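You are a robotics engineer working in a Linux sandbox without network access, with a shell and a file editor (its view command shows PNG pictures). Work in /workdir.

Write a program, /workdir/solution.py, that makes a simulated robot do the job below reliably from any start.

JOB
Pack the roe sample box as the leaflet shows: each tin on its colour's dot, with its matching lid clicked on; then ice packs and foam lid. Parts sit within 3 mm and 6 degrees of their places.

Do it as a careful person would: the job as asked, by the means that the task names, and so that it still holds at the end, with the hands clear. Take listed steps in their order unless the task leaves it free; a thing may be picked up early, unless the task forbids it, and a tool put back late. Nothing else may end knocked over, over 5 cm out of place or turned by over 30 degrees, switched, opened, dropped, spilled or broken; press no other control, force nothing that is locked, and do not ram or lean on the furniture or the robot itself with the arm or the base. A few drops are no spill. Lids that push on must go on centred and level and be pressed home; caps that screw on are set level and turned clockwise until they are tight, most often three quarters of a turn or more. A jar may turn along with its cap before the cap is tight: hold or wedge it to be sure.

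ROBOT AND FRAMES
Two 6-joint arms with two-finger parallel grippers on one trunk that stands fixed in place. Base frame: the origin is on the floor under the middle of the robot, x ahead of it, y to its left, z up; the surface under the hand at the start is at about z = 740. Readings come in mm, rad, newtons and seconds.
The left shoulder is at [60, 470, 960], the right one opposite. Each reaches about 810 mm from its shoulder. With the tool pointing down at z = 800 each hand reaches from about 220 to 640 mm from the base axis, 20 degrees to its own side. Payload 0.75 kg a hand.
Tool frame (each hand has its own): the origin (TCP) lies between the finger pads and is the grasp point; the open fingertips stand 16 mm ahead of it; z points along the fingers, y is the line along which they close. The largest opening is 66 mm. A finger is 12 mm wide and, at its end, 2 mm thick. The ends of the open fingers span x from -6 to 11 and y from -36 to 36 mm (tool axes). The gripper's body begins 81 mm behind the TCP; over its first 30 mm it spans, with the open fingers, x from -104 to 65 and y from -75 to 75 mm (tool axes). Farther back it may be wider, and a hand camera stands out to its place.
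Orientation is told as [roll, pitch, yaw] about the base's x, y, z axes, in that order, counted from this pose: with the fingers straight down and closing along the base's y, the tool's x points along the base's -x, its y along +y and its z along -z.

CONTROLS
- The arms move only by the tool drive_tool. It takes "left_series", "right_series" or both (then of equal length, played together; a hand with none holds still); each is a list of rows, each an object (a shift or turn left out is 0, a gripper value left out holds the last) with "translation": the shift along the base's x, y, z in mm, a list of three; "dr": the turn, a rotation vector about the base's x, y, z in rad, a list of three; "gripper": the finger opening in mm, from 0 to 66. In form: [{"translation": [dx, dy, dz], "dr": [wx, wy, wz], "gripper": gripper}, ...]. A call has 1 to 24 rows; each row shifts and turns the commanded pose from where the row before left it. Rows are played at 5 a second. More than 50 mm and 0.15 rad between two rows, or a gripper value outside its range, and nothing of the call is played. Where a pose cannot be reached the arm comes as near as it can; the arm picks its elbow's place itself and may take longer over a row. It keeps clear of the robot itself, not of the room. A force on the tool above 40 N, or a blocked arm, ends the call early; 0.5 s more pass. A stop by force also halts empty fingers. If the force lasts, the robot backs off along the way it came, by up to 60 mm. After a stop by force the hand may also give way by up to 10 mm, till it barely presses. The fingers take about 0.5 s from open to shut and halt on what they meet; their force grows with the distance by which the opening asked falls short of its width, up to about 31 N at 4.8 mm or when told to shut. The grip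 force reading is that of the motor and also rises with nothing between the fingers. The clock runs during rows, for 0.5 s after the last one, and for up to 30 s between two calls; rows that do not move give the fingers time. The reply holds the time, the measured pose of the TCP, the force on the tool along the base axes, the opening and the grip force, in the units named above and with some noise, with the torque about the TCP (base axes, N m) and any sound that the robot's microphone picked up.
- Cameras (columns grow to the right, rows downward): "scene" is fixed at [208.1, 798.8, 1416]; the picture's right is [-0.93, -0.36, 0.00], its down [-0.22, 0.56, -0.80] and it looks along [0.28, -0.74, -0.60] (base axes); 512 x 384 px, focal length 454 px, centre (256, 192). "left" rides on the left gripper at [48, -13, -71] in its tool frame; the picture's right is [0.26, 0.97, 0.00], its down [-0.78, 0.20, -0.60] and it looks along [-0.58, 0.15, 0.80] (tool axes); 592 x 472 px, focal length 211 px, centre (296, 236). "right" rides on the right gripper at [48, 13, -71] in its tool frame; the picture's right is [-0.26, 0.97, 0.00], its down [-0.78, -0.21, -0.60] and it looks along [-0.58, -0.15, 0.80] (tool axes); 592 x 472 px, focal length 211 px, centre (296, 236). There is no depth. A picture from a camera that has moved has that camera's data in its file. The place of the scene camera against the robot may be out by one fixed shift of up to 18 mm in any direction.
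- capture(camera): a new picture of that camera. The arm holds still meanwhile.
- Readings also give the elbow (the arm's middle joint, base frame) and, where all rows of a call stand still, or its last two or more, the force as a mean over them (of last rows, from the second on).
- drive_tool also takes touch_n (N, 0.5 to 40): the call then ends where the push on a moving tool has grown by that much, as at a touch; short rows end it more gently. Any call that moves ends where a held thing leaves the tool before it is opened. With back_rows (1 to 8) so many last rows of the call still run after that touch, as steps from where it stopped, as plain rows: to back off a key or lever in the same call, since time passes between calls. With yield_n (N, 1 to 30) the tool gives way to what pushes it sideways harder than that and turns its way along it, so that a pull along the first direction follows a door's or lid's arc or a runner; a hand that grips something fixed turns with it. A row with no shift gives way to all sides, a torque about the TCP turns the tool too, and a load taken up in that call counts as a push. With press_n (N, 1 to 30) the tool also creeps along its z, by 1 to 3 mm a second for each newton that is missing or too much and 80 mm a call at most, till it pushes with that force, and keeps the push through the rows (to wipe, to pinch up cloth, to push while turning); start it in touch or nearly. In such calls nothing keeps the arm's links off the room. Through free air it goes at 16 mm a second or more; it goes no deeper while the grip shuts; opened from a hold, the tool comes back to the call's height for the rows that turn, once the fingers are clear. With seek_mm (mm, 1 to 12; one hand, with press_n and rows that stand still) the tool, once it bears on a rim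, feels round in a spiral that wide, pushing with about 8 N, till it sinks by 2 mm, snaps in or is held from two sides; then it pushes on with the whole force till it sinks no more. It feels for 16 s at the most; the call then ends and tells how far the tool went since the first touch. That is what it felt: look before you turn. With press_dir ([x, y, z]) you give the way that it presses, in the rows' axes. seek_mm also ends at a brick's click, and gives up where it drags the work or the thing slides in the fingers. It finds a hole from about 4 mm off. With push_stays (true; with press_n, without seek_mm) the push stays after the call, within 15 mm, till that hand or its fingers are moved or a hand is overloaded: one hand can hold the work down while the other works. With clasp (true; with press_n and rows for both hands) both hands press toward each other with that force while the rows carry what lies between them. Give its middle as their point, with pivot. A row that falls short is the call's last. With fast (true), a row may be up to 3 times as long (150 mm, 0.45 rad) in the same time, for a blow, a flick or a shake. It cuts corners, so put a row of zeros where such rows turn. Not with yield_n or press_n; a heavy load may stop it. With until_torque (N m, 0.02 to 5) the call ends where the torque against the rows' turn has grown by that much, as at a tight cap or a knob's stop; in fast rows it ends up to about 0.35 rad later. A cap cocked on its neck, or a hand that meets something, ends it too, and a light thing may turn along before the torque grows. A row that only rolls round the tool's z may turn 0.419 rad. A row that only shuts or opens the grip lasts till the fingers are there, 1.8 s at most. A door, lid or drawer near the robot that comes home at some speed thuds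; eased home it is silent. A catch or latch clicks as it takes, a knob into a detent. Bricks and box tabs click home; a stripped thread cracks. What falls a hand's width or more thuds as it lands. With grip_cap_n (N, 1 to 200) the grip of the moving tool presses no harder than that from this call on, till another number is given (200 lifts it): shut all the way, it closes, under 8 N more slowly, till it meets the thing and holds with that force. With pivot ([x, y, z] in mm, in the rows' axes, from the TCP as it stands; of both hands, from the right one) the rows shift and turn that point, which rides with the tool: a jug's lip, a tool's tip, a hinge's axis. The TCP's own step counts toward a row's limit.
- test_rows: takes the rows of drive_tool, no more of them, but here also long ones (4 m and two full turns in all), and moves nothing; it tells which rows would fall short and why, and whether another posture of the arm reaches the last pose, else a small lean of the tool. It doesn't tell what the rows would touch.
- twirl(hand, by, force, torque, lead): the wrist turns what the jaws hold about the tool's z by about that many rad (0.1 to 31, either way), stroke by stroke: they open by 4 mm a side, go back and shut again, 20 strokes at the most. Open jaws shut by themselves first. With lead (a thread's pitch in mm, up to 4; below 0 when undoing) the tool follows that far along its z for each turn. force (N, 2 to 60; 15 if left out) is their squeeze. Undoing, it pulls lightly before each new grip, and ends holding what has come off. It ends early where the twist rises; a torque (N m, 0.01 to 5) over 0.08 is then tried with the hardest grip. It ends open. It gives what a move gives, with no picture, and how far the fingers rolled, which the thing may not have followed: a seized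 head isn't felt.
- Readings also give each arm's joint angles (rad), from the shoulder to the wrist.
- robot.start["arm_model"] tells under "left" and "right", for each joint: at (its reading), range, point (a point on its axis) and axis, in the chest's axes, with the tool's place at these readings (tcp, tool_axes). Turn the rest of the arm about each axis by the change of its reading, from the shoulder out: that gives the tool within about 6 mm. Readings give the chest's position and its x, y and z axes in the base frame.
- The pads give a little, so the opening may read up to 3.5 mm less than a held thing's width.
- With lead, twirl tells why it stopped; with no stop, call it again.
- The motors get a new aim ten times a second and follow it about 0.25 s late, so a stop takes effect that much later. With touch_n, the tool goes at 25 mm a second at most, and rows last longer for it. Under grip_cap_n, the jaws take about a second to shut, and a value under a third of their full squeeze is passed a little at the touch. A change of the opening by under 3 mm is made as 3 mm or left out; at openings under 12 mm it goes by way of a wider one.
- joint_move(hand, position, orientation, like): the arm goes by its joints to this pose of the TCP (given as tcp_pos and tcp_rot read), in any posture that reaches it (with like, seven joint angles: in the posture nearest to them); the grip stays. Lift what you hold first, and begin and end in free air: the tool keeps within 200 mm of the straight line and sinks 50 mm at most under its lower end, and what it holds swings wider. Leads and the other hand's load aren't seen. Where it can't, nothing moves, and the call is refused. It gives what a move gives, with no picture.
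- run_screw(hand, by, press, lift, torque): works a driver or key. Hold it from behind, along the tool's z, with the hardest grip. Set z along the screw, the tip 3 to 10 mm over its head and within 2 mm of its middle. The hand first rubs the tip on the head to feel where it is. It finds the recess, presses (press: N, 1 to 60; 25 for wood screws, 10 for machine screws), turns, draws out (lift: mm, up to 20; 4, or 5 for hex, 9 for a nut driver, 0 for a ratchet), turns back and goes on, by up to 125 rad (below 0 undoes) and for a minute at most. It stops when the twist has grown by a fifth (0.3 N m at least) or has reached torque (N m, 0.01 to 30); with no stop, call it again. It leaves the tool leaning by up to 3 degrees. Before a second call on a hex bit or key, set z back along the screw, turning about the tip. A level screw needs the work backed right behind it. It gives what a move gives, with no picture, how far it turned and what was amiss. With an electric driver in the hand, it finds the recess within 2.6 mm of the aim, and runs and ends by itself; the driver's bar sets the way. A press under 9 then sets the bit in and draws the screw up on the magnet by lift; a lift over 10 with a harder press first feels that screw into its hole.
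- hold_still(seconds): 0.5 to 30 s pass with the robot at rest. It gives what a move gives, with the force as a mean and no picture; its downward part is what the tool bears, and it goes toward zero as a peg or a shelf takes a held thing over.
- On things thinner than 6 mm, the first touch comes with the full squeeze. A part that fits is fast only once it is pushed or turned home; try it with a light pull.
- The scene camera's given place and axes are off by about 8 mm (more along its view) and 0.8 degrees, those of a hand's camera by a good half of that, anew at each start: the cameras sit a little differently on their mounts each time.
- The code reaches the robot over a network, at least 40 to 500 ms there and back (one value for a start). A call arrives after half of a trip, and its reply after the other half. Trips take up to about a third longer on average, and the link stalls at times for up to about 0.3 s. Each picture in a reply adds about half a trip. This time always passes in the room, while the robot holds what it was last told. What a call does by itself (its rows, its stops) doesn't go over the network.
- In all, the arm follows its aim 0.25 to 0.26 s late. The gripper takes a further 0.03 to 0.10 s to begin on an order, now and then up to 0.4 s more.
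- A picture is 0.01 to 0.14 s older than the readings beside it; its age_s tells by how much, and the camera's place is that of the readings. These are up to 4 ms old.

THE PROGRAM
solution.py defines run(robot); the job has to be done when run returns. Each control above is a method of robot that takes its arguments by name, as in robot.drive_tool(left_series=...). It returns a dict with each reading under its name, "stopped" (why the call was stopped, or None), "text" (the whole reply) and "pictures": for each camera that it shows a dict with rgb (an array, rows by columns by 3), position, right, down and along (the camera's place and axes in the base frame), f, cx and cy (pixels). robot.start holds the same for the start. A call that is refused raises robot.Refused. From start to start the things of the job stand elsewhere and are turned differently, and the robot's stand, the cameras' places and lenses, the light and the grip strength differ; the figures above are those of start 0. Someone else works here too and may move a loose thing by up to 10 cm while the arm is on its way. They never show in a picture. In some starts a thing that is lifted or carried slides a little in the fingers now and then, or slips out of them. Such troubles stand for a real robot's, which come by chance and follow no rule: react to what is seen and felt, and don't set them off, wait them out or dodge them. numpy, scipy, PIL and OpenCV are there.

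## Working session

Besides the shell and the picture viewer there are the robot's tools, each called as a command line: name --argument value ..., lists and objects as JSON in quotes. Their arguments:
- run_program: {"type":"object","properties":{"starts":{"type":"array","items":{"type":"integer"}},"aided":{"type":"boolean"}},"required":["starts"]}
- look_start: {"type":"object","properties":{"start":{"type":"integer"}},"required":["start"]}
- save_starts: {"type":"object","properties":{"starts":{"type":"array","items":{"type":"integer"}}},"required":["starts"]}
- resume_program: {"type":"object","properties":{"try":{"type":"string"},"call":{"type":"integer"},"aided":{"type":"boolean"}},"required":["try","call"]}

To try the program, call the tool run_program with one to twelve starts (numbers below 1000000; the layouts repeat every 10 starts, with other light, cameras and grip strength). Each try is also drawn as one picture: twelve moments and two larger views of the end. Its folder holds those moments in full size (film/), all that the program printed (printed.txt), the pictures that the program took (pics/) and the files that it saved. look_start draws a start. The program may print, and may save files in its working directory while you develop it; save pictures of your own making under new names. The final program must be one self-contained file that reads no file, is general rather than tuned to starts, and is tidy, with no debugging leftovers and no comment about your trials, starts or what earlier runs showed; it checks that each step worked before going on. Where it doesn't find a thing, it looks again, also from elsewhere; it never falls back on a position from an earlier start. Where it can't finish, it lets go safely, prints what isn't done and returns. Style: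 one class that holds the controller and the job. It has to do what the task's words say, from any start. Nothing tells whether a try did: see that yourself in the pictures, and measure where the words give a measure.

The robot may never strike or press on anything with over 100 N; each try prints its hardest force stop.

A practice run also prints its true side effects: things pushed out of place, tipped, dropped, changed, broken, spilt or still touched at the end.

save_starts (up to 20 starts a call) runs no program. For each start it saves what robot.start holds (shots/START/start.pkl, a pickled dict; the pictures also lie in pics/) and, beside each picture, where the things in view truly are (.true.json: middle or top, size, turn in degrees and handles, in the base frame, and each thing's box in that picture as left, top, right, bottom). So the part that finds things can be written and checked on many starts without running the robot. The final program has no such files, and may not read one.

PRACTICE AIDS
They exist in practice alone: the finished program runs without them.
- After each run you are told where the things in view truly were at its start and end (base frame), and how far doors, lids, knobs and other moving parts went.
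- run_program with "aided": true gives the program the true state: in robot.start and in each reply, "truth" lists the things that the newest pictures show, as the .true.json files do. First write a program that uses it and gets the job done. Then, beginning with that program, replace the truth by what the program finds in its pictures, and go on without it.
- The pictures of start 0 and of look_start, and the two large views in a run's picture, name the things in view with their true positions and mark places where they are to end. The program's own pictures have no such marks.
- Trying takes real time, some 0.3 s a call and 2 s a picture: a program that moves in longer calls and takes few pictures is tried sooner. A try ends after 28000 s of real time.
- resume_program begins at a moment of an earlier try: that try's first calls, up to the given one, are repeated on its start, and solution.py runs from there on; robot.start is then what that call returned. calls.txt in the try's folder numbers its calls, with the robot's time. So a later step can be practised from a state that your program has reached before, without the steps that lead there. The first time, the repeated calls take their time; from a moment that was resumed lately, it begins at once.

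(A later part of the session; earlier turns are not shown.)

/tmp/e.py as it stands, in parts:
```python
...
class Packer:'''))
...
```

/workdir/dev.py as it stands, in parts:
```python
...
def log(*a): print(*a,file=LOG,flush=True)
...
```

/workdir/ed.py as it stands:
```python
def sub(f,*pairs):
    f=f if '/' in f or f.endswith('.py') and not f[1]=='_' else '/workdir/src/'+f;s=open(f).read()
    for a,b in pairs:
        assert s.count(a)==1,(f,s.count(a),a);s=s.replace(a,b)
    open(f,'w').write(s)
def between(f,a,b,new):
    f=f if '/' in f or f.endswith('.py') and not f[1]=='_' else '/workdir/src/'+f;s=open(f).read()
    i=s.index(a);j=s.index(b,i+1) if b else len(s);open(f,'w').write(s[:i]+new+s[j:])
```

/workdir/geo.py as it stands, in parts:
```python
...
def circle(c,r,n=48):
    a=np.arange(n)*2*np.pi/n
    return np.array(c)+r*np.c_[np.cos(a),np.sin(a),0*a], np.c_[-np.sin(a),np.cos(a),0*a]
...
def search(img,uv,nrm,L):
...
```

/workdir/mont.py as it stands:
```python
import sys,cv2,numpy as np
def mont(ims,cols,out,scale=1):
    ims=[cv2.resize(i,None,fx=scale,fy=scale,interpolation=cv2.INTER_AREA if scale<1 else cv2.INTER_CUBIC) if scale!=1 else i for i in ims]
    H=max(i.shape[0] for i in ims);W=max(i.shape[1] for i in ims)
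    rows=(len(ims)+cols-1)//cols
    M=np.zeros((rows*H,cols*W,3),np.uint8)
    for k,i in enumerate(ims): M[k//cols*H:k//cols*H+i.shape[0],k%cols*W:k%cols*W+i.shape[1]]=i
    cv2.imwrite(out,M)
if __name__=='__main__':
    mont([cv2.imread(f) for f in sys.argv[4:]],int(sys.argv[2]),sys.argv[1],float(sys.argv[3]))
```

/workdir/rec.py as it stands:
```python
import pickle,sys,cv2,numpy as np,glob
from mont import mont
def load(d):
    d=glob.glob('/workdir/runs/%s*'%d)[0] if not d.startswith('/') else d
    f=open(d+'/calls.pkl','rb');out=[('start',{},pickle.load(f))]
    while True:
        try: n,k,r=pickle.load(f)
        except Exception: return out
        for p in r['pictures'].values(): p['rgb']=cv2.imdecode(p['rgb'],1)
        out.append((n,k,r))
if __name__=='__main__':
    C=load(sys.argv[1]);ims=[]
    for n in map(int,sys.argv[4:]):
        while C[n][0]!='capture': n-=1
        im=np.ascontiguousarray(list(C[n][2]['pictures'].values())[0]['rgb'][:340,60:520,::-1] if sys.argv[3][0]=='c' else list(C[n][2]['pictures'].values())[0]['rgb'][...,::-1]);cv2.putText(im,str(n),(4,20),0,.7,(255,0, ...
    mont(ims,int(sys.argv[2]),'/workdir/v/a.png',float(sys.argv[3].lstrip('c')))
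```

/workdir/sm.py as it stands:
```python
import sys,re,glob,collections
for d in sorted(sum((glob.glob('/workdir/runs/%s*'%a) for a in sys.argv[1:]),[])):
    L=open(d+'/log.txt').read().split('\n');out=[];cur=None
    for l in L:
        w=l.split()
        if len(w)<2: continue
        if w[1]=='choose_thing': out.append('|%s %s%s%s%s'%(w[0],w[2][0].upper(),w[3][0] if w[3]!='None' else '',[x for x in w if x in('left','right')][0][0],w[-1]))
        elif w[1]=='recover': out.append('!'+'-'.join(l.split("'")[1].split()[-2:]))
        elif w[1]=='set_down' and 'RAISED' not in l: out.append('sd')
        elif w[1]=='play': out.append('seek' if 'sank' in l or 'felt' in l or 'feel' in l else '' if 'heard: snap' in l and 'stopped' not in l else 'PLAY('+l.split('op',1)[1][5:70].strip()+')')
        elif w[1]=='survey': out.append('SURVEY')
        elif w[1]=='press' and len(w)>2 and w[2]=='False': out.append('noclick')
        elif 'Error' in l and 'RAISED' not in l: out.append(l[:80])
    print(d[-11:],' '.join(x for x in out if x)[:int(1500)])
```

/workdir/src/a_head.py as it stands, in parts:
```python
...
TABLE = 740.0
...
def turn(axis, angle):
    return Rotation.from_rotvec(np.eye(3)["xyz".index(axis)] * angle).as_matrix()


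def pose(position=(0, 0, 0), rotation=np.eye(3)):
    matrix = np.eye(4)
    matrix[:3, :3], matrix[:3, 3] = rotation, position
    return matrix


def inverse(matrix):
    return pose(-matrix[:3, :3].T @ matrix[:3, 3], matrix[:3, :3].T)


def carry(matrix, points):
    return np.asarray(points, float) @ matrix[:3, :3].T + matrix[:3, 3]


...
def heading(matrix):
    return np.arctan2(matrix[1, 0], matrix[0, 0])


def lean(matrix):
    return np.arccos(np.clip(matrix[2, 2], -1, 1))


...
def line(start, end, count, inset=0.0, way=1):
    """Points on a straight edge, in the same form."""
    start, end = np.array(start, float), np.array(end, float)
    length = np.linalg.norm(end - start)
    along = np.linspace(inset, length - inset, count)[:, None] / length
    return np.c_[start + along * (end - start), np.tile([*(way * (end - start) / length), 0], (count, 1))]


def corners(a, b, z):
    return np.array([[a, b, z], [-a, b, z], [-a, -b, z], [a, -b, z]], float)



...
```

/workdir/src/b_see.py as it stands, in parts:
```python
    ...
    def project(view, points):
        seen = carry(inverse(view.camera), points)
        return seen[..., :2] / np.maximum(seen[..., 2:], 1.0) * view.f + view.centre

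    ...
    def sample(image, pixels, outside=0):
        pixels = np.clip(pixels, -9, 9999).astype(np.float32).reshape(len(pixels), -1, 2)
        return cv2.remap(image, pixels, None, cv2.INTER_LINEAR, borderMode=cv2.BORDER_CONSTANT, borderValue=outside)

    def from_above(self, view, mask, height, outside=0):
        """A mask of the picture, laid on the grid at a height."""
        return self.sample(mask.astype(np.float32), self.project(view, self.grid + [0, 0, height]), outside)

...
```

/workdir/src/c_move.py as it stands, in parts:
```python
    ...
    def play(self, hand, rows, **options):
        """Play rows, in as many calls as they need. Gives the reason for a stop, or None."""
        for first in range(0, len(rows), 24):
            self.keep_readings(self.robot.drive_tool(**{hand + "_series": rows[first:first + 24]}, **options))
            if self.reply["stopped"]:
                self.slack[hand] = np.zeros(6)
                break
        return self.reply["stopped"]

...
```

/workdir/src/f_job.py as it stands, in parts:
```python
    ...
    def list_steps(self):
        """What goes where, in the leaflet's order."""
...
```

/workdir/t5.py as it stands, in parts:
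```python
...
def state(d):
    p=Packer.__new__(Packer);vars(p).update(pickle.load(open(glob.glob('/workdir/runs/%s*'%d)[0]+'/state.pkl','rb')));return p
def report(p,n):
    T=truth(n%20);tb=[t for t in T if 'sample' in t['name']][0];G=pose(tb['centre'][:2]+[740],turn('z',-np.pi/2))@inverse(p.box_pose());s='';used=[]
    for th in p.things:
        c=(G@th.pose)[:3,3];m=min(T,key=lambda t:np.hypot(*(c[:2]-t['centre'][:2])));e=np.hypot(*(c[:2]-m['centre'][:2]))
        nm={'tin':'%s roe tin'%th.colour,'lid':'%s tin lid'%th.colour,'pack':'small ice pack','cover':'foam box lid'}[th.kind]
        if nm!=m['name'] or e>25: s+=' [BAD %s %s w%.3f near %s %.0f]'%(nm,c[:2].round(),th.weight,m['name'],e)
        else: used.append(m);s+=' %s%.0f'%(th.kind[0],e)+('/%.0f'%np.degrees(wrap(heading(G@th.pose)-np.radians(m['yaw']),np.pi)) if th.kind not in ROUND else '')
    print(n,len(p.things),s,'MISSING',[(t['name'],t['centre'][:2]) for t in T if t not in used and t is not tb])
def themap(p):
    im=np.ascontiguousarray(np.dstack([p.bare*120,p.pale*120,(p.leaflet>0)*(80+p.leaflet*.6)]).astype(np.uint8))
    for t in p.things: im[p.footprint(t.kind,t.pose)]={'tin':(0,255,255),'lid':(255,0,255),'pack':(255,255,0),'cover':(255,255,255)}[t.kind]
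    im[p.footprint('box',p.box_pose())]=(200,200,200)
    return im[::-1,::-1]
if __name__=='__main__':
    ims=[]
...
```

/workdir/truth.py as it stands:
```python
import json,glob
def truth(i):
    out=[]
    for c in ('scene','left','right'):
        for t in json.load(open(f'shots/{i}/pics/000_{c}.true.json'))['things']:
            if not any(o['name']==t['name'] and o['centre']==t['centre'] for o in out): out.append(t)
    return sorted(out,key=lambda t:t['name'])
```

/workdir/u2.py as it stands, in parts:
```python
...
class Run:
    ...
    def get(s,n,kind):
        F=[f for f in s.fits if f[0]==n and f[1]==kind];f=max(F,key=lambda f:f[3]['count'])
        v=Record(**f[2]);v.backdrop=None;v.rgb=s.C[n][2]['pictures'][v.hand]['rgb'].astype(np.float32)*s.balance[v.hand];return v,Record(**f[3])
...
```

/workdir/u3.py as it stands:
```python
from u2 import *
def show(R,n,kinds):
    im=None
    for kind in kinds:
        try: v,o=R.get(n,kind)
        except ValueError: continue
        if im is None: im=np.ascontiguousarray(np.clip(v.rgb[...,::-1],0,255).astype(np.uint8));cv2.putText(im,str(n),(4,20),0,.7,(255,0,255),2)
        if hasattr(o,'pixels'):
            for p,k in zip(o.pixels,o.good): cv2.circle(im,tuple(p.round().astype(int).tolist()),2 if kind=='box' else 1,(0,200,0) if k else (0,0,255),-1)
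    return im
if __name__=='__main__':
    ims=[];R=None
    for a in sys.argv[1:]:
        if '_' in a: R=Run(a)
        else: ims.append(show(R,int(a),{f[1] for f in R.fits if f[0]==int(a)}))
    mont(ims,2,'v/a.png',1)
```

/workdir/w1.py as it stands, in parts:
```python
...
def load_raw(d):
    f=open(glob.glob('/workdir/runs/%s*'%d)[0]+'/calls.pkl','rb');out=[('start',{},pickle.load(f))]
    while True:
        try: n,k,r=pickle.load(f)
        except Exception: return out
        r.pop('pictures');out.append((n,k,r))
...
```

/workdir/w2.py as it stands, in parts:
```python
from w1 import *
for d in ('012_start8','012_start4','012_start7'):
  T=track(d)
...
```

```bash
cd /workdir && python3 sm.py 016; for s in 1 2; do echo == $s; awk '/choose_thing cover/{f=1} f' runs/016_start$s/log.txt | cut -c1-175 | grep -v "pick $\|learn" | head -42; done
```

```text
/016_start1 SURVEY |77 Tyr0 |107 Tbr30 !been-seen |120 Tbr50 seek |153 Tol45 sd |174 Tor10 |205 Tol45 seek |238 Tyl15 sd |258 Tyr5 |287 Tbl30 sd |307 Tbr0 |338 Lbr20 |375 Lol40 |414 Lbr45 |455 Lol30 PLAY(topped in row 2 (left hand): the force on the tool passed its lim) noclick |499 Lyl20 sd |520 Lyr5 |559 Lyl15 sd |581 Lyr5 noclick |623 Pr0 |652 Pr25 !sit-well sd |703 Pr25 |733 Cr10
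/016_start2 SURVEY |77 Tol20 |106 Tol35 seek |137 Tbl45 |166 Tyl15 sd |185 Tyr15 |215 Tyl15 sd |236 Tyr30 seek |268 Tbl15 sd |288 Tbr20 |318 Lol25 |357 Lbr40 |394 Lol40 |431 Lbl30 |467 Lyl15 sd |488 Lyr15 noclick |530 Lyl15 sd |552 Lyr25 |589 Pr15 |618 Pl30 sd |641 Pl25 |671 Cr40 !sit-well !round-it SURVEY SURVEY     raise LookupError("none was found within reach") LookupError: none was found within reach
/016_start3 SURVEY |78 Tol10 !been-seen |89 Tol10 seek |119 Tol25 |149 Tbl20 |177 Tyr35 |208 Tbl35 seek |240 Tyl25 seek |272 Lol10 |309 Lbl15 |347 Lol20 |384 Lbl30 PLAY(topped in row 2 (left hand): the force on the tool passed its lim) noclick |426 Lyl45 |462 Lyl30 |502 Pr10 SURVEY SURVEY     raise LookupError("none was found within reach") LookupError: none was found within reach
/016_start5 SURVEY |77 Tol20 sd |96 Tor15 !been-seen |108 Tor15 |137 Tyl20 sd |157 Tyr10 |187 Tyl15 sd |205 Tyr15 |235 Tol20 sd |255 Tor30 |285 Tbl30 sd |305 Tbr10 seek |336 Tbl35 sd |354 Tbr20 |384 Lbr15 |420 Lor40 |456 Lor40 |492 Lyl15 sd |515 Lyr10 |552 Lbl15 sd |573 Lbr25 |612 Lyl15 sd |634 Lyr15 |671 Pr0 |701 Pr25 |733 Cr20 !the-fingers !the-fingers !the-fingers sd ValueError: matmul: Input operand 1 has a mismatch in its core dimension 0, with
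/016_start6 SURVEY |77 Tol20 |106 Tol40 |135 Tbl45 |166 Tyl20 sd |187 Tyl20 sd |207 Tyl20 sd |226 Tyl20 sd |246 Tyl20 sd |265 Tyl20 sd |284 Tyl20 sd |303 Tyl20 sd |321 Tyl20 sd |340 Tyl20 sd     raise LookupError("it failed too often") LookupError: it failed too often
/016_start9 SURVEY |78 Tor35 |109 Tyl15 sd |130 Tyr25 |162 Tol25 sd |184 Tor25 seek |217 Tbl25 sd |237 Tbr30 |267 Tbl30 sd |287 Tbr25 |317 Tyl45 sd |338 Tyr0 |369 Lor20 |406 Lbr25 |443 Lyl20 sd |464 Lyr5 noclick |508 Lbl15 sd |529 Lbr10 |566 Lol15 sd |588 Lor30 PLAY(topped in row 2 (right hand): the force on the tool passed its li) noclick |631 Lyl15 sd |652 Lyr15 |689 Pr5 |718 Pr25 |748 Cr20 !the-fingers !the-fingers
== 1
733   choose_thing cover None [ 445. -588.] right cost 1.6 tilt 10
748   lower True [-1.3 -0.1 -0.7  0.1  0.9 -0.1] F[-6.  2.  4.] op56.0  
749   pick held [ 4.1 -0.  44.7] op 23.6
749 insert cover [0. 0.] right
751   align False box 0.00/0 cont 0.00/0 held 0.96/26 rel(rad,tan,z) [ 6.1 20.1 49.4] lean 0.6 yaw -0.1 inhand [-5.9 -0.5 51.2] est-true [-0.5  9.6 -5.6]
753   align False box 0.00/0 cont 0.00/0 held 0.96/25 rel(rad,tan,z) [ 2.2  6.3 40.9] lean 0.4 yaw -0.6 inhand [-6.2 -0.6 51.2] est-true [-1.   9.3 -6.1]
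755   align False box 0.00/0 cont 0.00/0 held 0.88/22 rel(rad,tan,z) [-0.1  7.9 38.2] lean 0.3 yaw 0.0 inhand [-6.4 -0.6 51.3] est-true [-0.8  9.3 -5.8]
756   sink [-1.   0.9  0.5 -0.5  0.4  0.2] F[-2. -1.  2.] op23.6  
757   sink [-0.5  1.6  1.3 -0.4  0.2  0.6] F[1. 1. 4.] op23.6  
758   sink [ 0.4 -0.1  0.8 -0.4  0.1  0.6] F[3. 2. 5.] op23.6  
759   align False box 0.00/0 cont 0.00/0 held 1.00/25 rel(rad,tan,z) [ 0.   2.9 21.8] lean 0.6 yaw 0.7 inhand [-6.8 -0.7 51.1] est-true [-0.7 10.4 -5.2]
760   sink [-0.5  0.3 -0.1 -0.6  0.2  0.7] F[3. 2. 5.] op23.6  
761   sink [-0.3  0.  -0.  -0.6  0.2  0.8] F[2. 1. 3.] op23.6  
762   sink [-0.1 -1.2 -1.7 -0.8  0.5  0.7] F[-4. -2.  3.] op23.6  
763   align False box 0.00/0 cont 0.00/0 held 0.92/23 rel(rad,tan,z) [-1.8 -0.5  9.4] lean 0.9 yaw 0.6 inhand [-6.5 -0.8 51.1] est-true [-1.2  9.5 -5.6]
764   sink [ 0.9 -0.5  0.1 -0.6  0.4  0.5] F[-4. -2.  3.] op23.6  
765   sink [ 1.3  0.8  2.3 -0.5  0.1 -0. ] F[-1.  1.  6.] op23.6  
765   insert True
768   sight_seated box 0.00/0 top 0.97/37 [ 2.6  2.3  2.2  0.2 -1.7  0.3] est-true [ 0.3  7.4 -4.8]
== 2
671   choose_thing cover None [ 482. -493.] right cost 4.5 tilt 40
678   detour 80
690   lower True [ 0.1  0.1 -0.1  0.2 -0.6  0.5] F[3. 0. 4.] op56.0  
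691   pick held [-18.5  -0.   36.2] op 23.2
691 insert cover [0. 0.] right
691   detour 80
694   align False box 0.00/0 cont 0.00/0 held 0.96/27 rel(rad,tan,z) [ 0.9 14.5 45.5] lean 1.8 yaw 0.0 inhand [-24.1  -0.4  43.2] est-true [-1.1  0.3 -9.5]
696   align False box 0.00/0 cont 0.00/0 held 0.96/27 rel(rad,tan,z) [ 1.8  7.3 35.2] lean 0.4 yaw -0.1 inhand [-24.2  -0.4  43.3] est-true [-0.6  0.6 -9.8]
697   sink [ 0.7  0.4  3.  -0.1 -0.1  0. ] F[16.  9. -2.] op23.0  
698   sink [ 0.5 -0.1  4.2  0.  -0.4  0. ] F[12.  8. -1.] op23.0  
699   sink [ 0.2  1.2  5.1  0.3 -0.7 -0. ] F[8. 5. 1.] op23.0  
700   align False box 0.00/0 cont 0.00/0 held 0.96/27 rel(rad,tan,z) [ 1.7  3.9 26.2] lean 0.6 yaw -0.0 inhand [-24.2  -0.5  43.3] est-true [ 0.7  1.1 -8.8]
701   sink [ 1.3  0.2  5.   0.5 -1.1 -0. ] F[3. 2. 3.] op23.0  
702   sink [ 0.3  0.5  0.9  0.5 -1.3  0. ] F[2. 1. 4.] op23.0  
703   sink [ 0.6 -0.2  0.2  0.6 -1.2 -0.2] F[2. 1. 4.] op23.0  
704   align False box 0.00/0 cont 0.00/0 held 0.96/27 rel(rad,tan,z) [-0.2 -0.4 11.1] lean 1.2 yaw -0.1 inhand [-24.2  -0.5  43.3] est-true [ 1.1  1.6 -9.9]
705   sink [ 0.1 -0.5  0.3  0.5 -1.2 -0.1] F[2. 1. 3.] op23.0  
706   sink [ 0.   0.9  0.4  0.6 -1.2 -0. ] F[1. 1. 4.] op23.0  
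706   insert True
709   sight_seated box 0.00/0 top 0.78/43 [ 6.5 -0.8 -4.2  0.  -0.4 -0.2] est-true [ 0.3 -5.5 -7.2]
717   lower True [-0.3  0.4 -0.7  1.3 -2.7 -0.1] F[2. 1. 4.] op54.9  
718 recover RuntimeError('it did not sit well')
718 insert cover [0. 0.] right
720   align False box 0.00/0 cont 0.00/0 held 0.57/16 rel(rad,tan,z) [ 2.8 16.5 58.4] lean 0.1 yaw 0.2 inhand [-24.   -0.1  41.3] est-true [-0.1 -6.  -6.6]
722   align False box 0.00/0 cont 0.00/0 held 0.57/16 rel(rad,tan,z) [ 2.   6.7 37.5] lean 0.2 yaw -0.1 inhand [-24.1  -0.1  41.4] est-true [ 0.  -5.7 -6.5]
723   sink [ 0.6  0.4  1.7 -0.1 -0.2 -0.1] F[2. 1. 4.] op22.1  
724   sink [ 0.  -0.3 -0.8 -0.1 -0.1 -0.1] F[3. 2. 4.] op22.1  
725   sink [ 0.1 -0.3  1.1 -0.1 -0.1 -0.1] F[2. 1. 5.] op22.1  
726   align False box 0.00/0 cont 0.00/0 held 0.57/16 rel(rad,tan,z) [ 0.2  2.7 21.7] lean 0.2 yaw -0.2 inhand [-24.3  -0.   41.6] est-true [-0.6 -5.8 -7.3]
727   sink [-0.6 -0.1 -2.  -0.2  0.1 -0.2] F[-5. -3.  4.] op22.1  
728   sink [-0.4  0.2 -0.4 -0.2  0.  -0.2] F[-5. -3.  3.] op22.1  
729   sink [-0.   0.2  0.6 -0.  -0.  -0.1] F[-3. -1.  2.] op22.1  
730   align False box 0.00/0 cont 0.00/0 held 0.57/16 rel(rad,tan,z) [-0.2  0.1 11.5] lean 0.2 yaw -0.2 inhand [-24.3  -0.   41.6] est-true [-0.2 -6.1 -7.5]
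731   sink [ 1.4  0.5  2.3  0.  -0.3 -0.1] F[-2. -0.  3.] op22.1  
732   sink [ 1.2  0.1  1.3  0.3 -0.5  0. ] F[2. 1. 4.] op22.1  
732   insert True
735   sight_seated box 0.00/0 top 0.80/45 [ 4.6  0.1 -6.4  0.1  1.2  0.4] est-true [ -0.9 -10.6 -13.4]
747   lower False [ 1.2  0.9  2.3  2.4 -1.1 -1.8] F[10.  4. 12.] op55.2  
747 recover RuntimeError('the fingers did not get round it')
747 survey (1.0,)
812 survey (-1.0,)
876 pick RAISED LookupError('none was found within reach')
```

```bash
cd /workdir && export OMP_NUM_THREADS=1 && python3 u3.py 016_start1 743 763 016_start2 704 016_start5 752; python3 - <<'E'
from rec import load
for d in ('016_start2',):
  C=load(d)
  for n,c in enumerate(C):
    L=[l for l in c[2]['text'].split('\n') if 'heard' in l]
    if L and n>660: print(n,c[0],L)
    if 684<n<750 and c[0]=='capture':
        T=c[2]['truth'];T=T['things'] if isinstance(T,dict) else T
        print(n,[(t['centre'],t['foot_top_z'],t['tilt'],t['yaw']) for t in T if 'box lid' in t['name']],C[n-1][2].get('right_grip_force'),C[n-1][2].get('right_opening'))
E
```

```text
686 [([482.0, -496.0, 762.0], [740.0, 784.0], 0, -146.0)] 0.0 66.1
694 [([538.0, -37.0, 869.0], [843.0, 895.0], 1, 90.0)] 28.9 23.0
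696 [([543.0, -42.0, 859.0], [834.0, 883.0], 1, 90.0)] 28.6 23.0
700 [([544.0, -45.0, 849.0], [825.0, 874.0], 1, 90.0)] 29.3 23.0
704 [([545.0, -50.0, 835.0], [808.0, 861.0], 2, 90.0)] 29.4 23.0
709 [([545.0, -49.0, 817.0], [795.0, 839.0], 0, 90.0)] 0.2 54.9
720 [([536.0, -28.0, 879.0], [853.0, 906.0], 3, 90.0)] 32.8 22.4
722 [([542.0, -36.0, 858.0], [832.0, 885.0], 3, 90.0)] 33.0 22.1
726 [([544.0, -40.0, 843.0], [817.0, 869.0], 2, 90.0)] 32.9 22.1
730 [([545.0, -42.0, 833.0], [806.0, 859.0], 3, 90.0)] 32.8 22.1
735 [([547.0, -42.0, 821.0], [795.0, 846.0], 1, 90.0)] 0.0 54.9Traceback (most recent call last):
  File "/workdir/u3.py", line 16, in <module>
    mont(ims,2,'v/a.png',1)
    ~~~~^^^^^^^^^^^^^^^^^^^
  File "/workdir/mont.py", line 4, in mont
    H=max(i.shape[0] for i in ims);W=max(i.shape[1] for i in ims)
  File "/workdir/mont.py", line 4, in <genexpr>
    H=max(i.shape[0] for i in ims);W=max(i.shape[1] for i in ims)
          ^^^^^^^
AttributeError: 'NoneType' object has no attribute 'shape'
```

```bash
cd /workdir && export OMP_NUM_THREADS=1 && grep -h "learn cover" runs/016_start[125]/log.txt | cut -c1-100; awk '/choose_thing cover/{f=1} f' runs/016_start5/log.txt | cut -c1-175 | grep -v "pick $\|learn" | head -12; python3 - <<'E'
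from ed import *
sub('u3.py',("        else: ims.append(show(R,int(a),{f[1] for f in R.fits if f[0]==int(a)}))","        else:\n            n=max(f[0] for f in R.fits if f[0]<=int(a));ims.append(show(R,n,{f[1] for f in R.fits if f[0]==n}))"))
E
python3 u3.py 016_start1 744 763 016_start2 704 016_start5 753
```

```text
741   learn cover 1.00/44/0.50 sur 0.4 step [ 0.4  0.3 -0.4  0.   0.  -0.1]
743   learn cover 1.00/40/0.45 sur 0.4 step [ 0.6  0.2  0.2 -0.   0.1  0. ]
745   learn cover 1.00/36/0.41 sur 0.3 step [-0.3 -0.1  0.2  0.   0.   0.1]
682   learn cover 1.00/63/0.72 sur 0.5 step [ 0.5  0.8 -0.5  0.2 -0.   0. ]
684   learn cover 1.00/55/0.62 sur 0.6 step [ 0.1  0.  -0.4  0.2 -0.1  0. ]
686   learn cover 1.00/31/0.35 sur 0.1 step [ 0.  -0.3 -0.1  0.  -0.  -0.1]
741   learn cover 1.00/51/0.58 sur 0.7 step [ 1.5 -0.5 -0.4 -0.1 -0.2  0.2]
743   learn cover 1.00/41/0.47 sur 0.4 step [-0.  -0.1 -0.1 -0.1 -0.1 -0.1]
745   learn cover 1.00/38/0.43 sur 0.8 step [-0.3 -0.1  0.  -0.2 -0.3  0.1]
733   choose_thing cover None [ 503. -535.] right cost 2.4 tilt 20
748   lower True [-0.7  0.1 -0.  -0.4  0.6 -0.1] F[-4. -0.  3.] op55.9  
749   pick held [10.3  0.  44. ] op 22.9
749 insert cover [0. 0.] right
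751   align False box 0.00/0 cont 0.00/0 held 0.83/25 rel(rad,tan,z) [ 0.8 14.6 59.3] lean 1.1 yaw 0.5 inhand [ 9.6  0.1 40.4] est-true [0.1 1.3 3.3]
753 insert RAISED RuntimeError('it does not show in the fingers')
753 recover RuntimeError('it does not show in the fingers')
753 insert cover [0. 0.] right
755   align False box 0.00/0 cont 0.00/0 held 0.78/21 rel(rad,tan,z) [ 0.1 12.7 56. ] lean 1.1 yaw 0.5 inhand [ 9.7  0.5 38.4] est-true [-0.2  0.4  5. ]
757 insert RAISED RuntimeError('it does not show in the fingers')
757 recover RuntimeError('it does not show in the fingers')
757 insert cover [0. 0.] right
```

View /workdir/v/a.png

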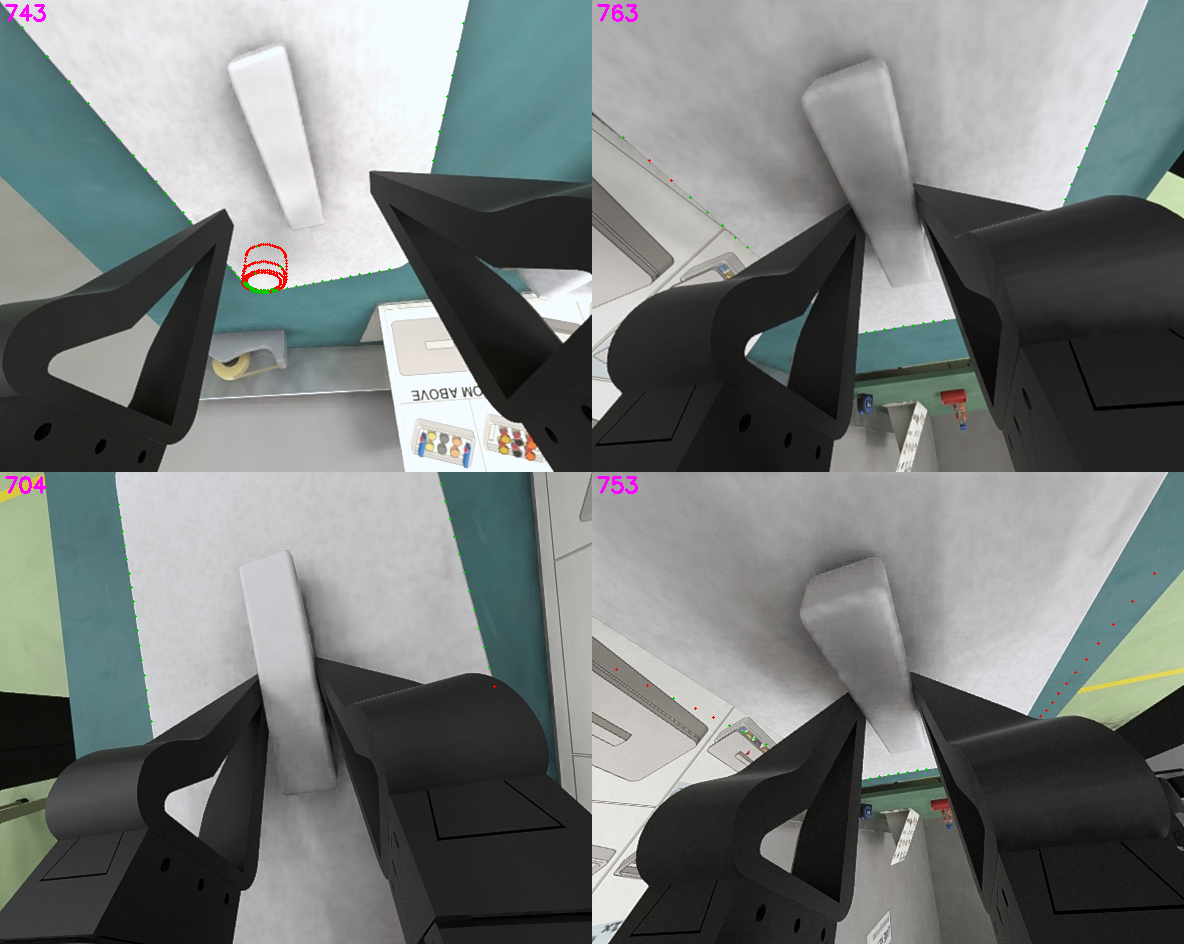

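```bash
cd /workdir && export OMP_NUM_THREADS=1 && cat > u8.py <<'E'
from u2 import *
R=Run('016_start2');p=R.p;ims=[]
for n in (686,694,709,735):
    kind='cover top' if n in(709,735) else 'cover'
    v,o=R.get(n,kind);T=R.C[n][2]['truth'];T=T['things'] if isinstance(T,dict) else T
    t=[t for t in T if 'box lid' in t['name']][0]
    box=[f for f in R.fits if f[0]<n and f[1]=='box' and f[3]['share']>.7][-1][3]['pose']
    off=box[:3,3]-[545,-49,740]
    true=pose(np.array(t['centre'])-[0,0,22]+off,turn('z',np.radians(t['yaw'])+heading(box)+np.pi/2))
    print(n,'cam',v.camera[:3,3],'fit',o.pose[:3,3],np.degrees(lean(o.pose)),'true',true[:3,3],o.step[:3])
    im=np.ascontiguousarray(np.clip(v.rgb[...,::-1],0,255).astype(np.uint8))
    for P,col in ((true,(0,0,255)),(o.pose,(0,200,0))):
        for c in (corners(163,93,22),corners(50,12,44)):
            E=np.vstack([line(c[k-1],c[k],30)[:,:3] for k in range(4)]);W=carry(P,E);W=W[carry(inverse(v.camera),W)[:,2]>10]
            for q in p.project(v,W): cv2.circle(im,tuple(q.round().astype(int).tolist()),1,col,-1)
    ims.append(im)
mont(ims,2,'v/a.png',1)
E
python3 u8.py
```

```text
686 cam [ 494.36 -467.3   891.79] fit [ 482.97 -493.12  740.28] 0.0433862014568921 true [ 481.66 -491.67  739.73] [ 0.3  -0.05  0.28]
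694 cam [552.47 -53.94 973.39] fit [535.62 -33.96 837.51] 1.8069518674495475 true [537.66 -32.67 846.73] [-0.56 -0.01 -9.04]
709 cam [555.77 -68.93 965.56] fit [544.   -51.71 787.85] 0.4032842730431254 true [544.66 -44.67 794.73] [-0.74 -6.48 -4.15]
735 cam [559.77 -69.8  963.54] fit [544.89 -49.79 785.57] 1.2186432097539737 true [546.66 -37.67 798.73] [ 0.15 -4.56 -6.43]
```

View /workdir/v/a.png

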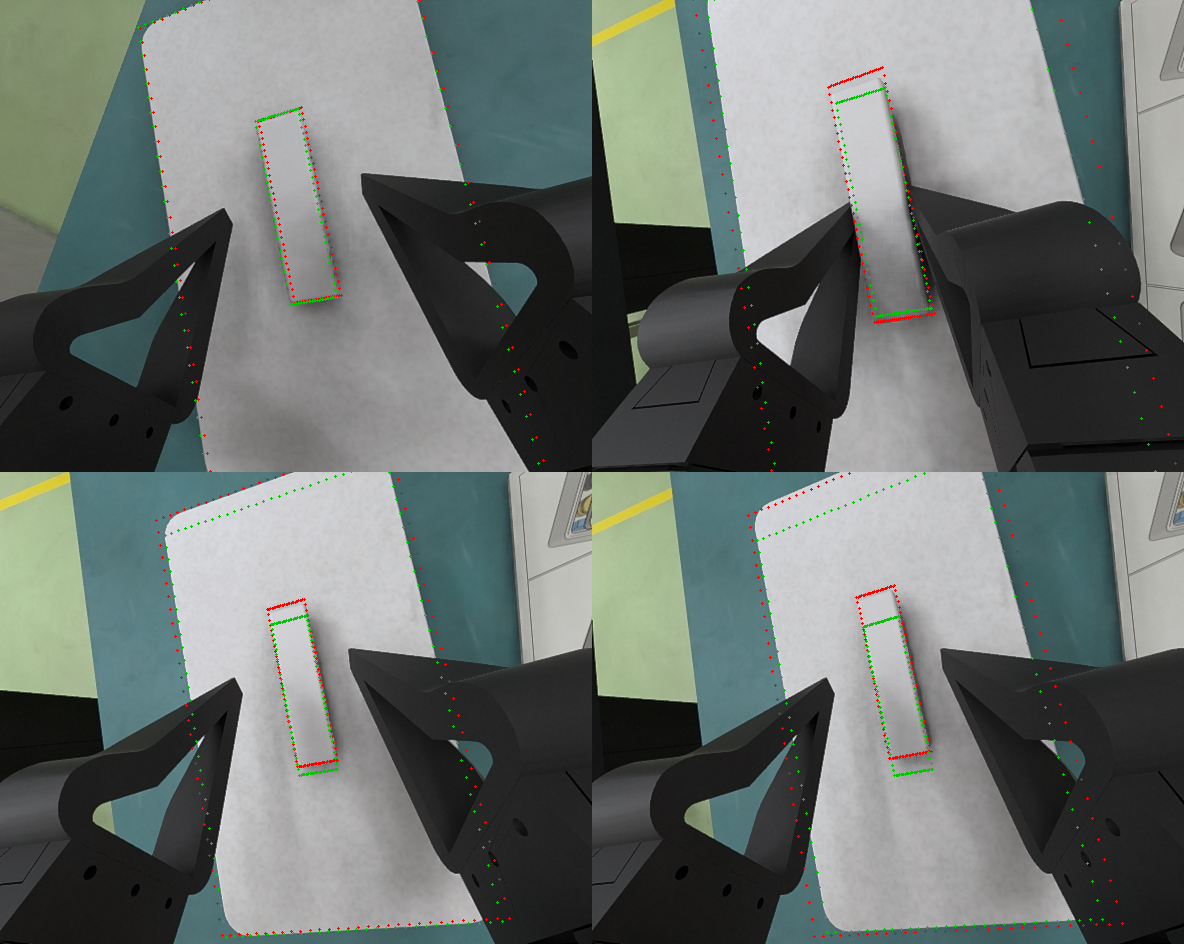

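```bash
cd /workdir && export OMP_NUM_THREADS=1 && python3 - <<'E'
import cv2,numpy as np
from rec import load
from mont import mont
C=load('016_start2');ims=[]
def im(n): return list(C[n][2]['pictures'].values())[0]['rgb'][...,::-1]
for n,(x,y) in ((686,(120,0)),(709,(140,20))):
    ims.append(cv2.resize(im(n)[y:y+100,x:x+130],None,fx=4.5,fy=4.5,interpolation=cv2.INTER_CUBIC))
print([n for n in range(60,78) if C[n][0]=='capture'],[n for n in range(672,690) if C[n][0]=='capture'])
ims+=[im(677)[:450] if C[677][0]=='capture' else im(675)[:450], im(682)[:450]]
mont(ims,2,'v/a.png',1)
E
ls runs/016_start2/film | head -20
```

```text
[60, 62, 64, 66, 68, 70, 73, 75, 77] [675, 678, 682, 684, 686]
00_0s.png
01_40s.png
02_71s.png
03_150s.png
04_211s.png
05_301s.png
06_378s.png
07_526s.png
08_722s.png
09_937s.png
10_1042s.png
11_1215s.png
```

View /workdir/v/a.png

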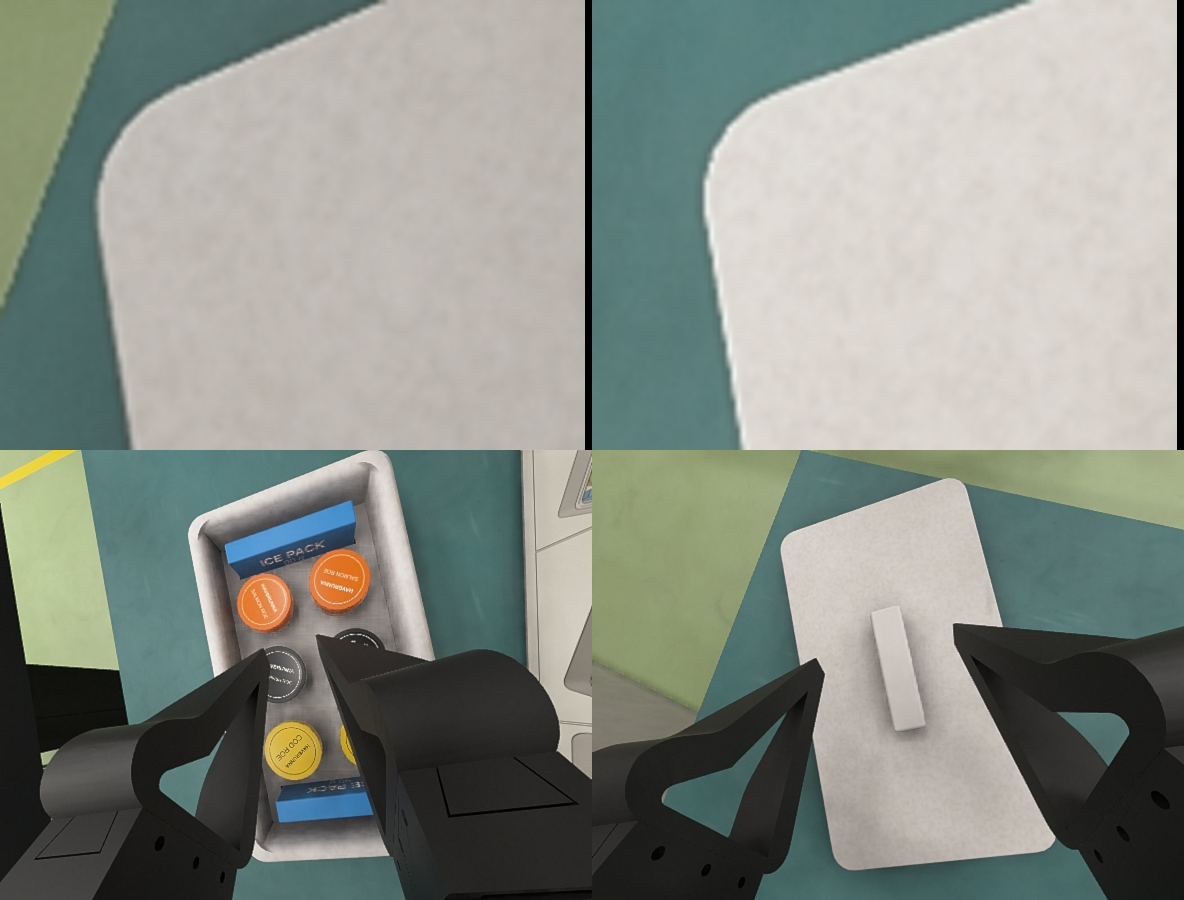

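```bash
cd /workdir && export OMP_NUM_THREADS=1 && cat > u8.py <<'E'
from u2 import *
R=Run('016_start2');p=R.p;ims=[]
for n in (682,686,694,709):
    kind='cover top' if n in(709,735) else 'cover'
    v,o=R.get(n,kind);T=R.C[n][2]['truth'];T=T['things'] if isinstance(T,dict) else T
    t=[t for t in T if 'box lid' in t['name']][0]
    box=[f for f in R.fits if f[0]<n and f[1]=='box' and f[3]['share']>.7][-1][3]['pose']
    off=box[:3,3]-[545,-49,740]
    true=pose(np.array(t['centre'])-[0,0,22]+off,turn('z',np.radians(t['yaw'])+heading(box)+np.pi/2))
    print(n,v.f,v.centre,R.C[n][2]['pictures']['right']['f'],R.C[n][2]['pictures']['right'].get('age_s'),t['size'],carry(inverse(true),v.camera[:3,3]),v.read[:3,3],(v.camera@inverse(p.mount['right']))[:3,3])
    x,y=np.meshgrid(np.arange(-70,70,.25),np.arange(-110,110,.25)[::2])
    im=p.sample(v.rgb,p.project(v,carry(true,np.dstack([x,y,0*x+np.where(abs(y)<30,44,22)]))))[...,::-1]
    im=np.ascontiguousarray(np.clip((im-60)*1.4,0,255).astype(np.uint8))
    for a in (-50,50): cv2.line(im,(int((a+70)*4),180),(int((a+70)*4),260),(0,0,255))
    for b in (-93,-12,12,93): cv2.line(im,(0,int((b+110)*2)),(560,int((b+110)*2)),(0,0,255))
    ims.append(im)
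mont(ims,2,'v/a.png',1)
E
python3 u8.py
```

```text
682 210.6 [295.5 235.5] 210.6 0.103 [326.0, 186.0, 44.0] [-28.1  -11.25 208.47] [ 493.41 -486.85  860.28] [ 492.97 -485.44  861.2 ]
686 210.6 [295.5 235.5] 210.6 0.077 [326.0, 186.0, 44.0] [-24.24 -12.96 152.06] [ 491.76 -488.39  803.34] [ 491.03 -487.09  804.87]
694 210.6 [295.5 235.5] 210.6 0.088 [326.0, 186.0, 44.0] [-21.35 -14.69 126.65] [536.75 -47.7  883.53] [536.91 -42.17 886.34]
709 210.6 [295.5 235.5] 210.6 0.104 [326.0, 186.0, 44.0] [-24.32 -10.97 170.83] [543.18 -60.37 875.39] [543.41 -55.11 878.3 ]
```

View /workdir/v/a.png

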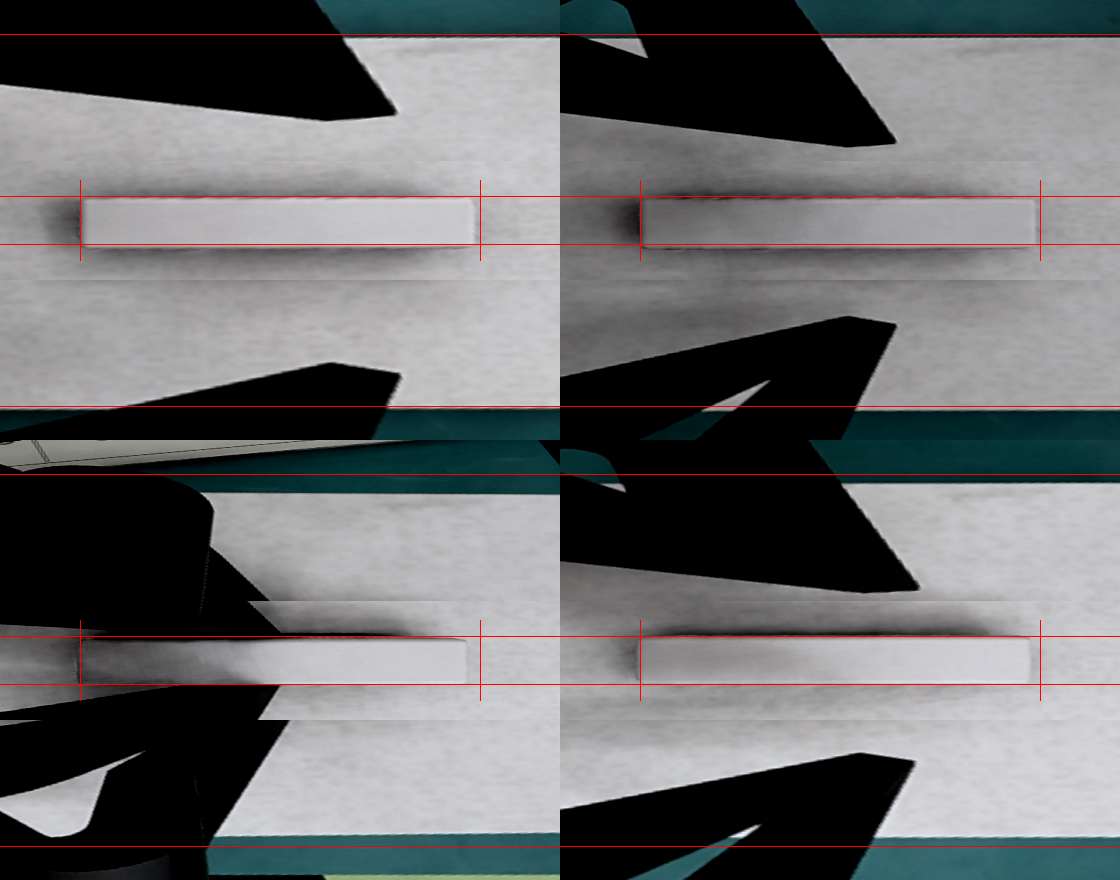

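```bash
cd /workdir && export OMP_NUM_THREADS=1 && cat > o2.py <<'E'
# replay only the survey of a recorded run; keep state and views
from t5 import *
def calls(d,N):
    f=open(glob.glob('/workdir/runs/%s*'%d)[0]+'/calls.pkl','rb');out=[('start',{},pickle.load(f))]
    for i in range(N):
        n,k,r=pickle.load(f)
        for p in r['pictures'].values(): p['rgb']=cv2.imdecode(p['rgb'],1)
        out.append((n,k,r))
    return out
class Replay:
    def __init__(s,C): s.C=C;s.start=C[0][2];s.i=0;s.last=s.start
    def drive_tool(s,**k):
        if s.C[s.i+1][0]=='drive_tool': s.i+=1;s.last=s.C[s.i][2]
        return s.last
    def capture(s,camera):
        s.i+=1
        while s.C[s.i][0]!='capture' or s.C[s.i][1]['camera']!=camera: s.i+=1
        return s.C[s.i][2]
def survey(d):
    p=Packer(Replay(calls(d,100)));V=[];f=p.take_stock;p.take_stock=lambda v:(V.append(v),f(v));p.survey();p.list_steps();del p.take_stock
    return p,V
def save(p,name): pickle.dump({k:v for k,v in vars(p).items() if k not in('robot','reply')},open('/workdir/v/st_%s.pkl'%name,'wb'))
def state(name):
    p=Packer.__new__(Packer);vars(p).update(pickle.load(open('/workdir/v/st_%s.pkl'%name,'rb')));return p
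RUNS={0:'015_start0',1:'016_start1',2:'016_start2',3:'016_start3',4:'015_start4',5:'016_start5',6:'016_start6',7:'015_start7',8:'012_start8',9:'016_start9'}
if __name__=='__main__':
    ims=[]
    for n in map(int,sys.argv[1:]):
        p,V=survey(RUNS[n]);report(p,n);save(p,n)
        yes=np.zeros(p.bare.shape);al=yes.copy()
        for v in V:
            eye=v.camera[:3,3];steep=np.linalg.norm(p.grid[...,:2]-eye[:2],axis=2)<0.9*(eye[2]-TABLE)
            yes+=steep*(p.from_above(v,v.masks[0]&(v.boxed==0),TABLE)>.5);al+=steep*(p.from_above(v,v.boxed==0,TABLE)>.5)
        im=themap(p).copy();fr=(yes/np.maximum(al,1))[::-1,::-1];m=(im==[120,0,0]).all(2);im[m]=np.c_[120+135*fr[m],200*fr[m]**2,0*fr[m]];ims.append(im[:,:560])
    mont(ims,2,'v/a.png',1)
E
time python3 o2.py 6 2 9 8
```

```text
6 15  t2 l0 t2 l2 t2 t2 t1 l1 l0 l2 l2 t1 p1/-1 p1/0 c1/0 MISSING []
2 15  t5 t1 l1 t2 l1 t1 t0 l1 l0 t2 l2 l2 p1/0 p2/1 c1/-0 MISSING []
9 15  t1 t1 t2 t3 l0 l1 l2 l1 t2 t1 l2 p1/1 l1 p4/0 c1/-0 MISSING []
8 15  l0 t1 t2 t1 l2 l2 t0 [BAD orange roe tin [410. 355.] w0.004 near orange roe tin 27] l2 l1 t2 p0/-0 p2/1 l2 c1/-0 MISSING [('orange roe tin', [421.0, 380.0])]
real	2m45.903s
user	2m45.985s
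sys	0m1.451s
```

View /workdir/v/a.png

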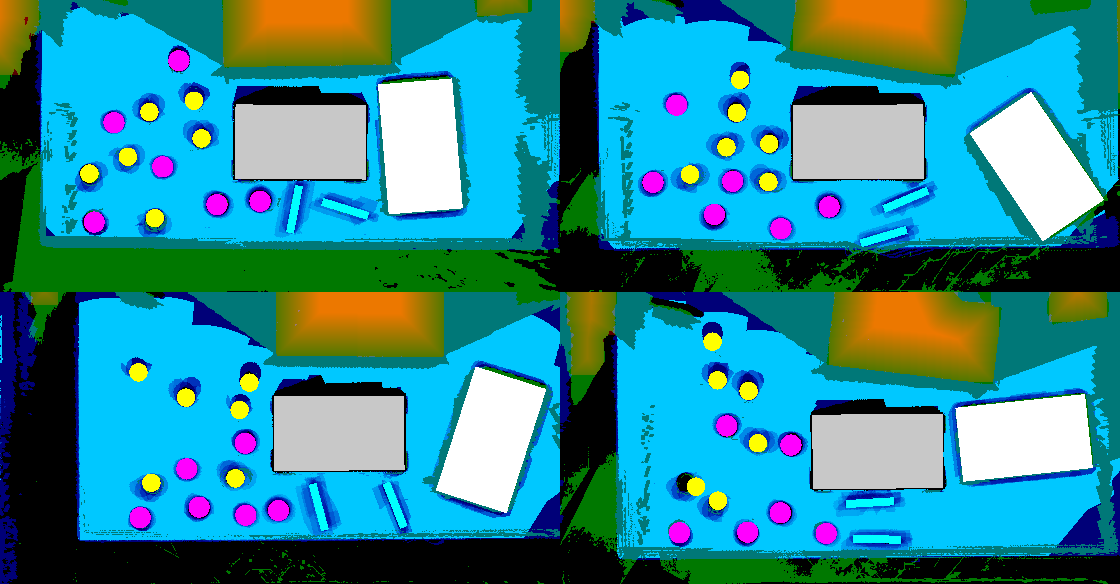

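```bash
cd /workdir && export OMP_NUM_THREADS=1 && awk '$1>=676 && $1<=703' runs/016_start1/log.txt | grep -v "sink\|learn" | cut -c1-170; cat > sl.py <<'E'
import sys,re,glob,numpy as np
for d in sorted(sum((glob.glob('/workdir/runs/%s*'%a) for a in sys.argv[1:]),[])):
    out=[];h=None
    for l in open(d+'/log.txt'):
        m=re.search(r'choose_thing (\w+)',l)
        if m: kind=m[1]
        m=re.search(r'pick held \[(.*?)\]',l)
        if m: h=np.array(m[1].split(),float)
        m=re.search(r'lean (\S+) .*inhand \[(.*?)\]',l)
        if m and h is not None:
            g=np.array(m[2].split(),float)
            if (np.linalg.norm(g-h)>2.6 or float(m[1])>4) and kind!='cover': out.append('%s:%s%s/%s'%(l.split()[0],kind[0],(g-h).round(),m[1]))
            h=g
    print(d[-11:],' '.join(out))
E
python3 sl.py 015 016; grep -B1 -A12 "heard: snap" runs/016_start1/log.txt | awk '$1>=484 && $1<=499' | cut -c1-110
```

```text
676   align True box 1.00/25 cont 0.76/72 held 0.90/69 rel(rad,tan,z) [ 0.5 -3.4 23.3] lean 1.0 yaw 0.2 inhand [-14.   -0.8  42.9] est-true [ 1.4 -0.1 -0.7]
680   align True box 1.00/23 cont 0.85/73 held 0.86/84 rel(rad,tan,z) [-2.2 -0.4 11.8] lean 0.3 yaw 0.1 inhand [-13.9  -0.8  42.8] est-true [ 1.4  0.2 -0.2]
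682   insert True
685   sight_seated box 1.00/32 top 0.81/71 [ 1.3  0.5  6.1  3.5  0.1 -0.5] est-true [ 2.1 -1.3  6.1]
692   lower True [-0.1 -0.5 -0.6  1.8 -0.6  0.7] F[3. 4. 4.] op25.2  
693 recover RuntimeError('it did not sit well')
693 set_down 
693   choose_spot [ 390. -420.]
703 pick 
703   choose_thing pack None [ 391. -420.] right cost 5.3 tilt 25
/015_start0 
/015_start4 
/015_start7 183:t[ 1. -1. -4.]/0.9
/016_start1 
/016_start2 
/016_start3 
/016_start5 715:p[-1. -1.  2.]/2.0
/016_start6 
/016_start9 
485   insert True
486   play F[ 2. -3.  0.] op59.6  heard: snap
488   sight_seated box 0.78/87 top 0.81/122 [ 0.6  1.2  1.  -0.3 -0.  -0. ] est-true [ 1.3  0.4 -0. ]
488 press 
492   creep [-3.1  1.4 29.2] F[  8. -13.  12.] op0.0  
493   creep [-3.2  1.8 29. ] F[ 2.  1. 20.] op0.0  
494   creep [-3.3  1.7 28.7] F[ 10. -15.  24.] op0.0  
495   creep [-3.3  1.7 28.6] F[ 12. -17.  29.] op0.0  
496   creep [-3.5  1.7 28.6] F[ 12. -16.  30.] op0.0  
497   play F[ 0. -1.  0.] op0.2 stopped in row 2 (left hand): the force on the tool passed its limit at 40 N (
497   creep [-3.6  0.3 29.6] F[ 0. -1.  0.] op0.2 stopped in row 2 (left hand): the force on the tool passed i
498   creep [-3.6  0.4 29.7] F[-0. -1.  1.] op0.0  
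499   press False
499 pick 
```

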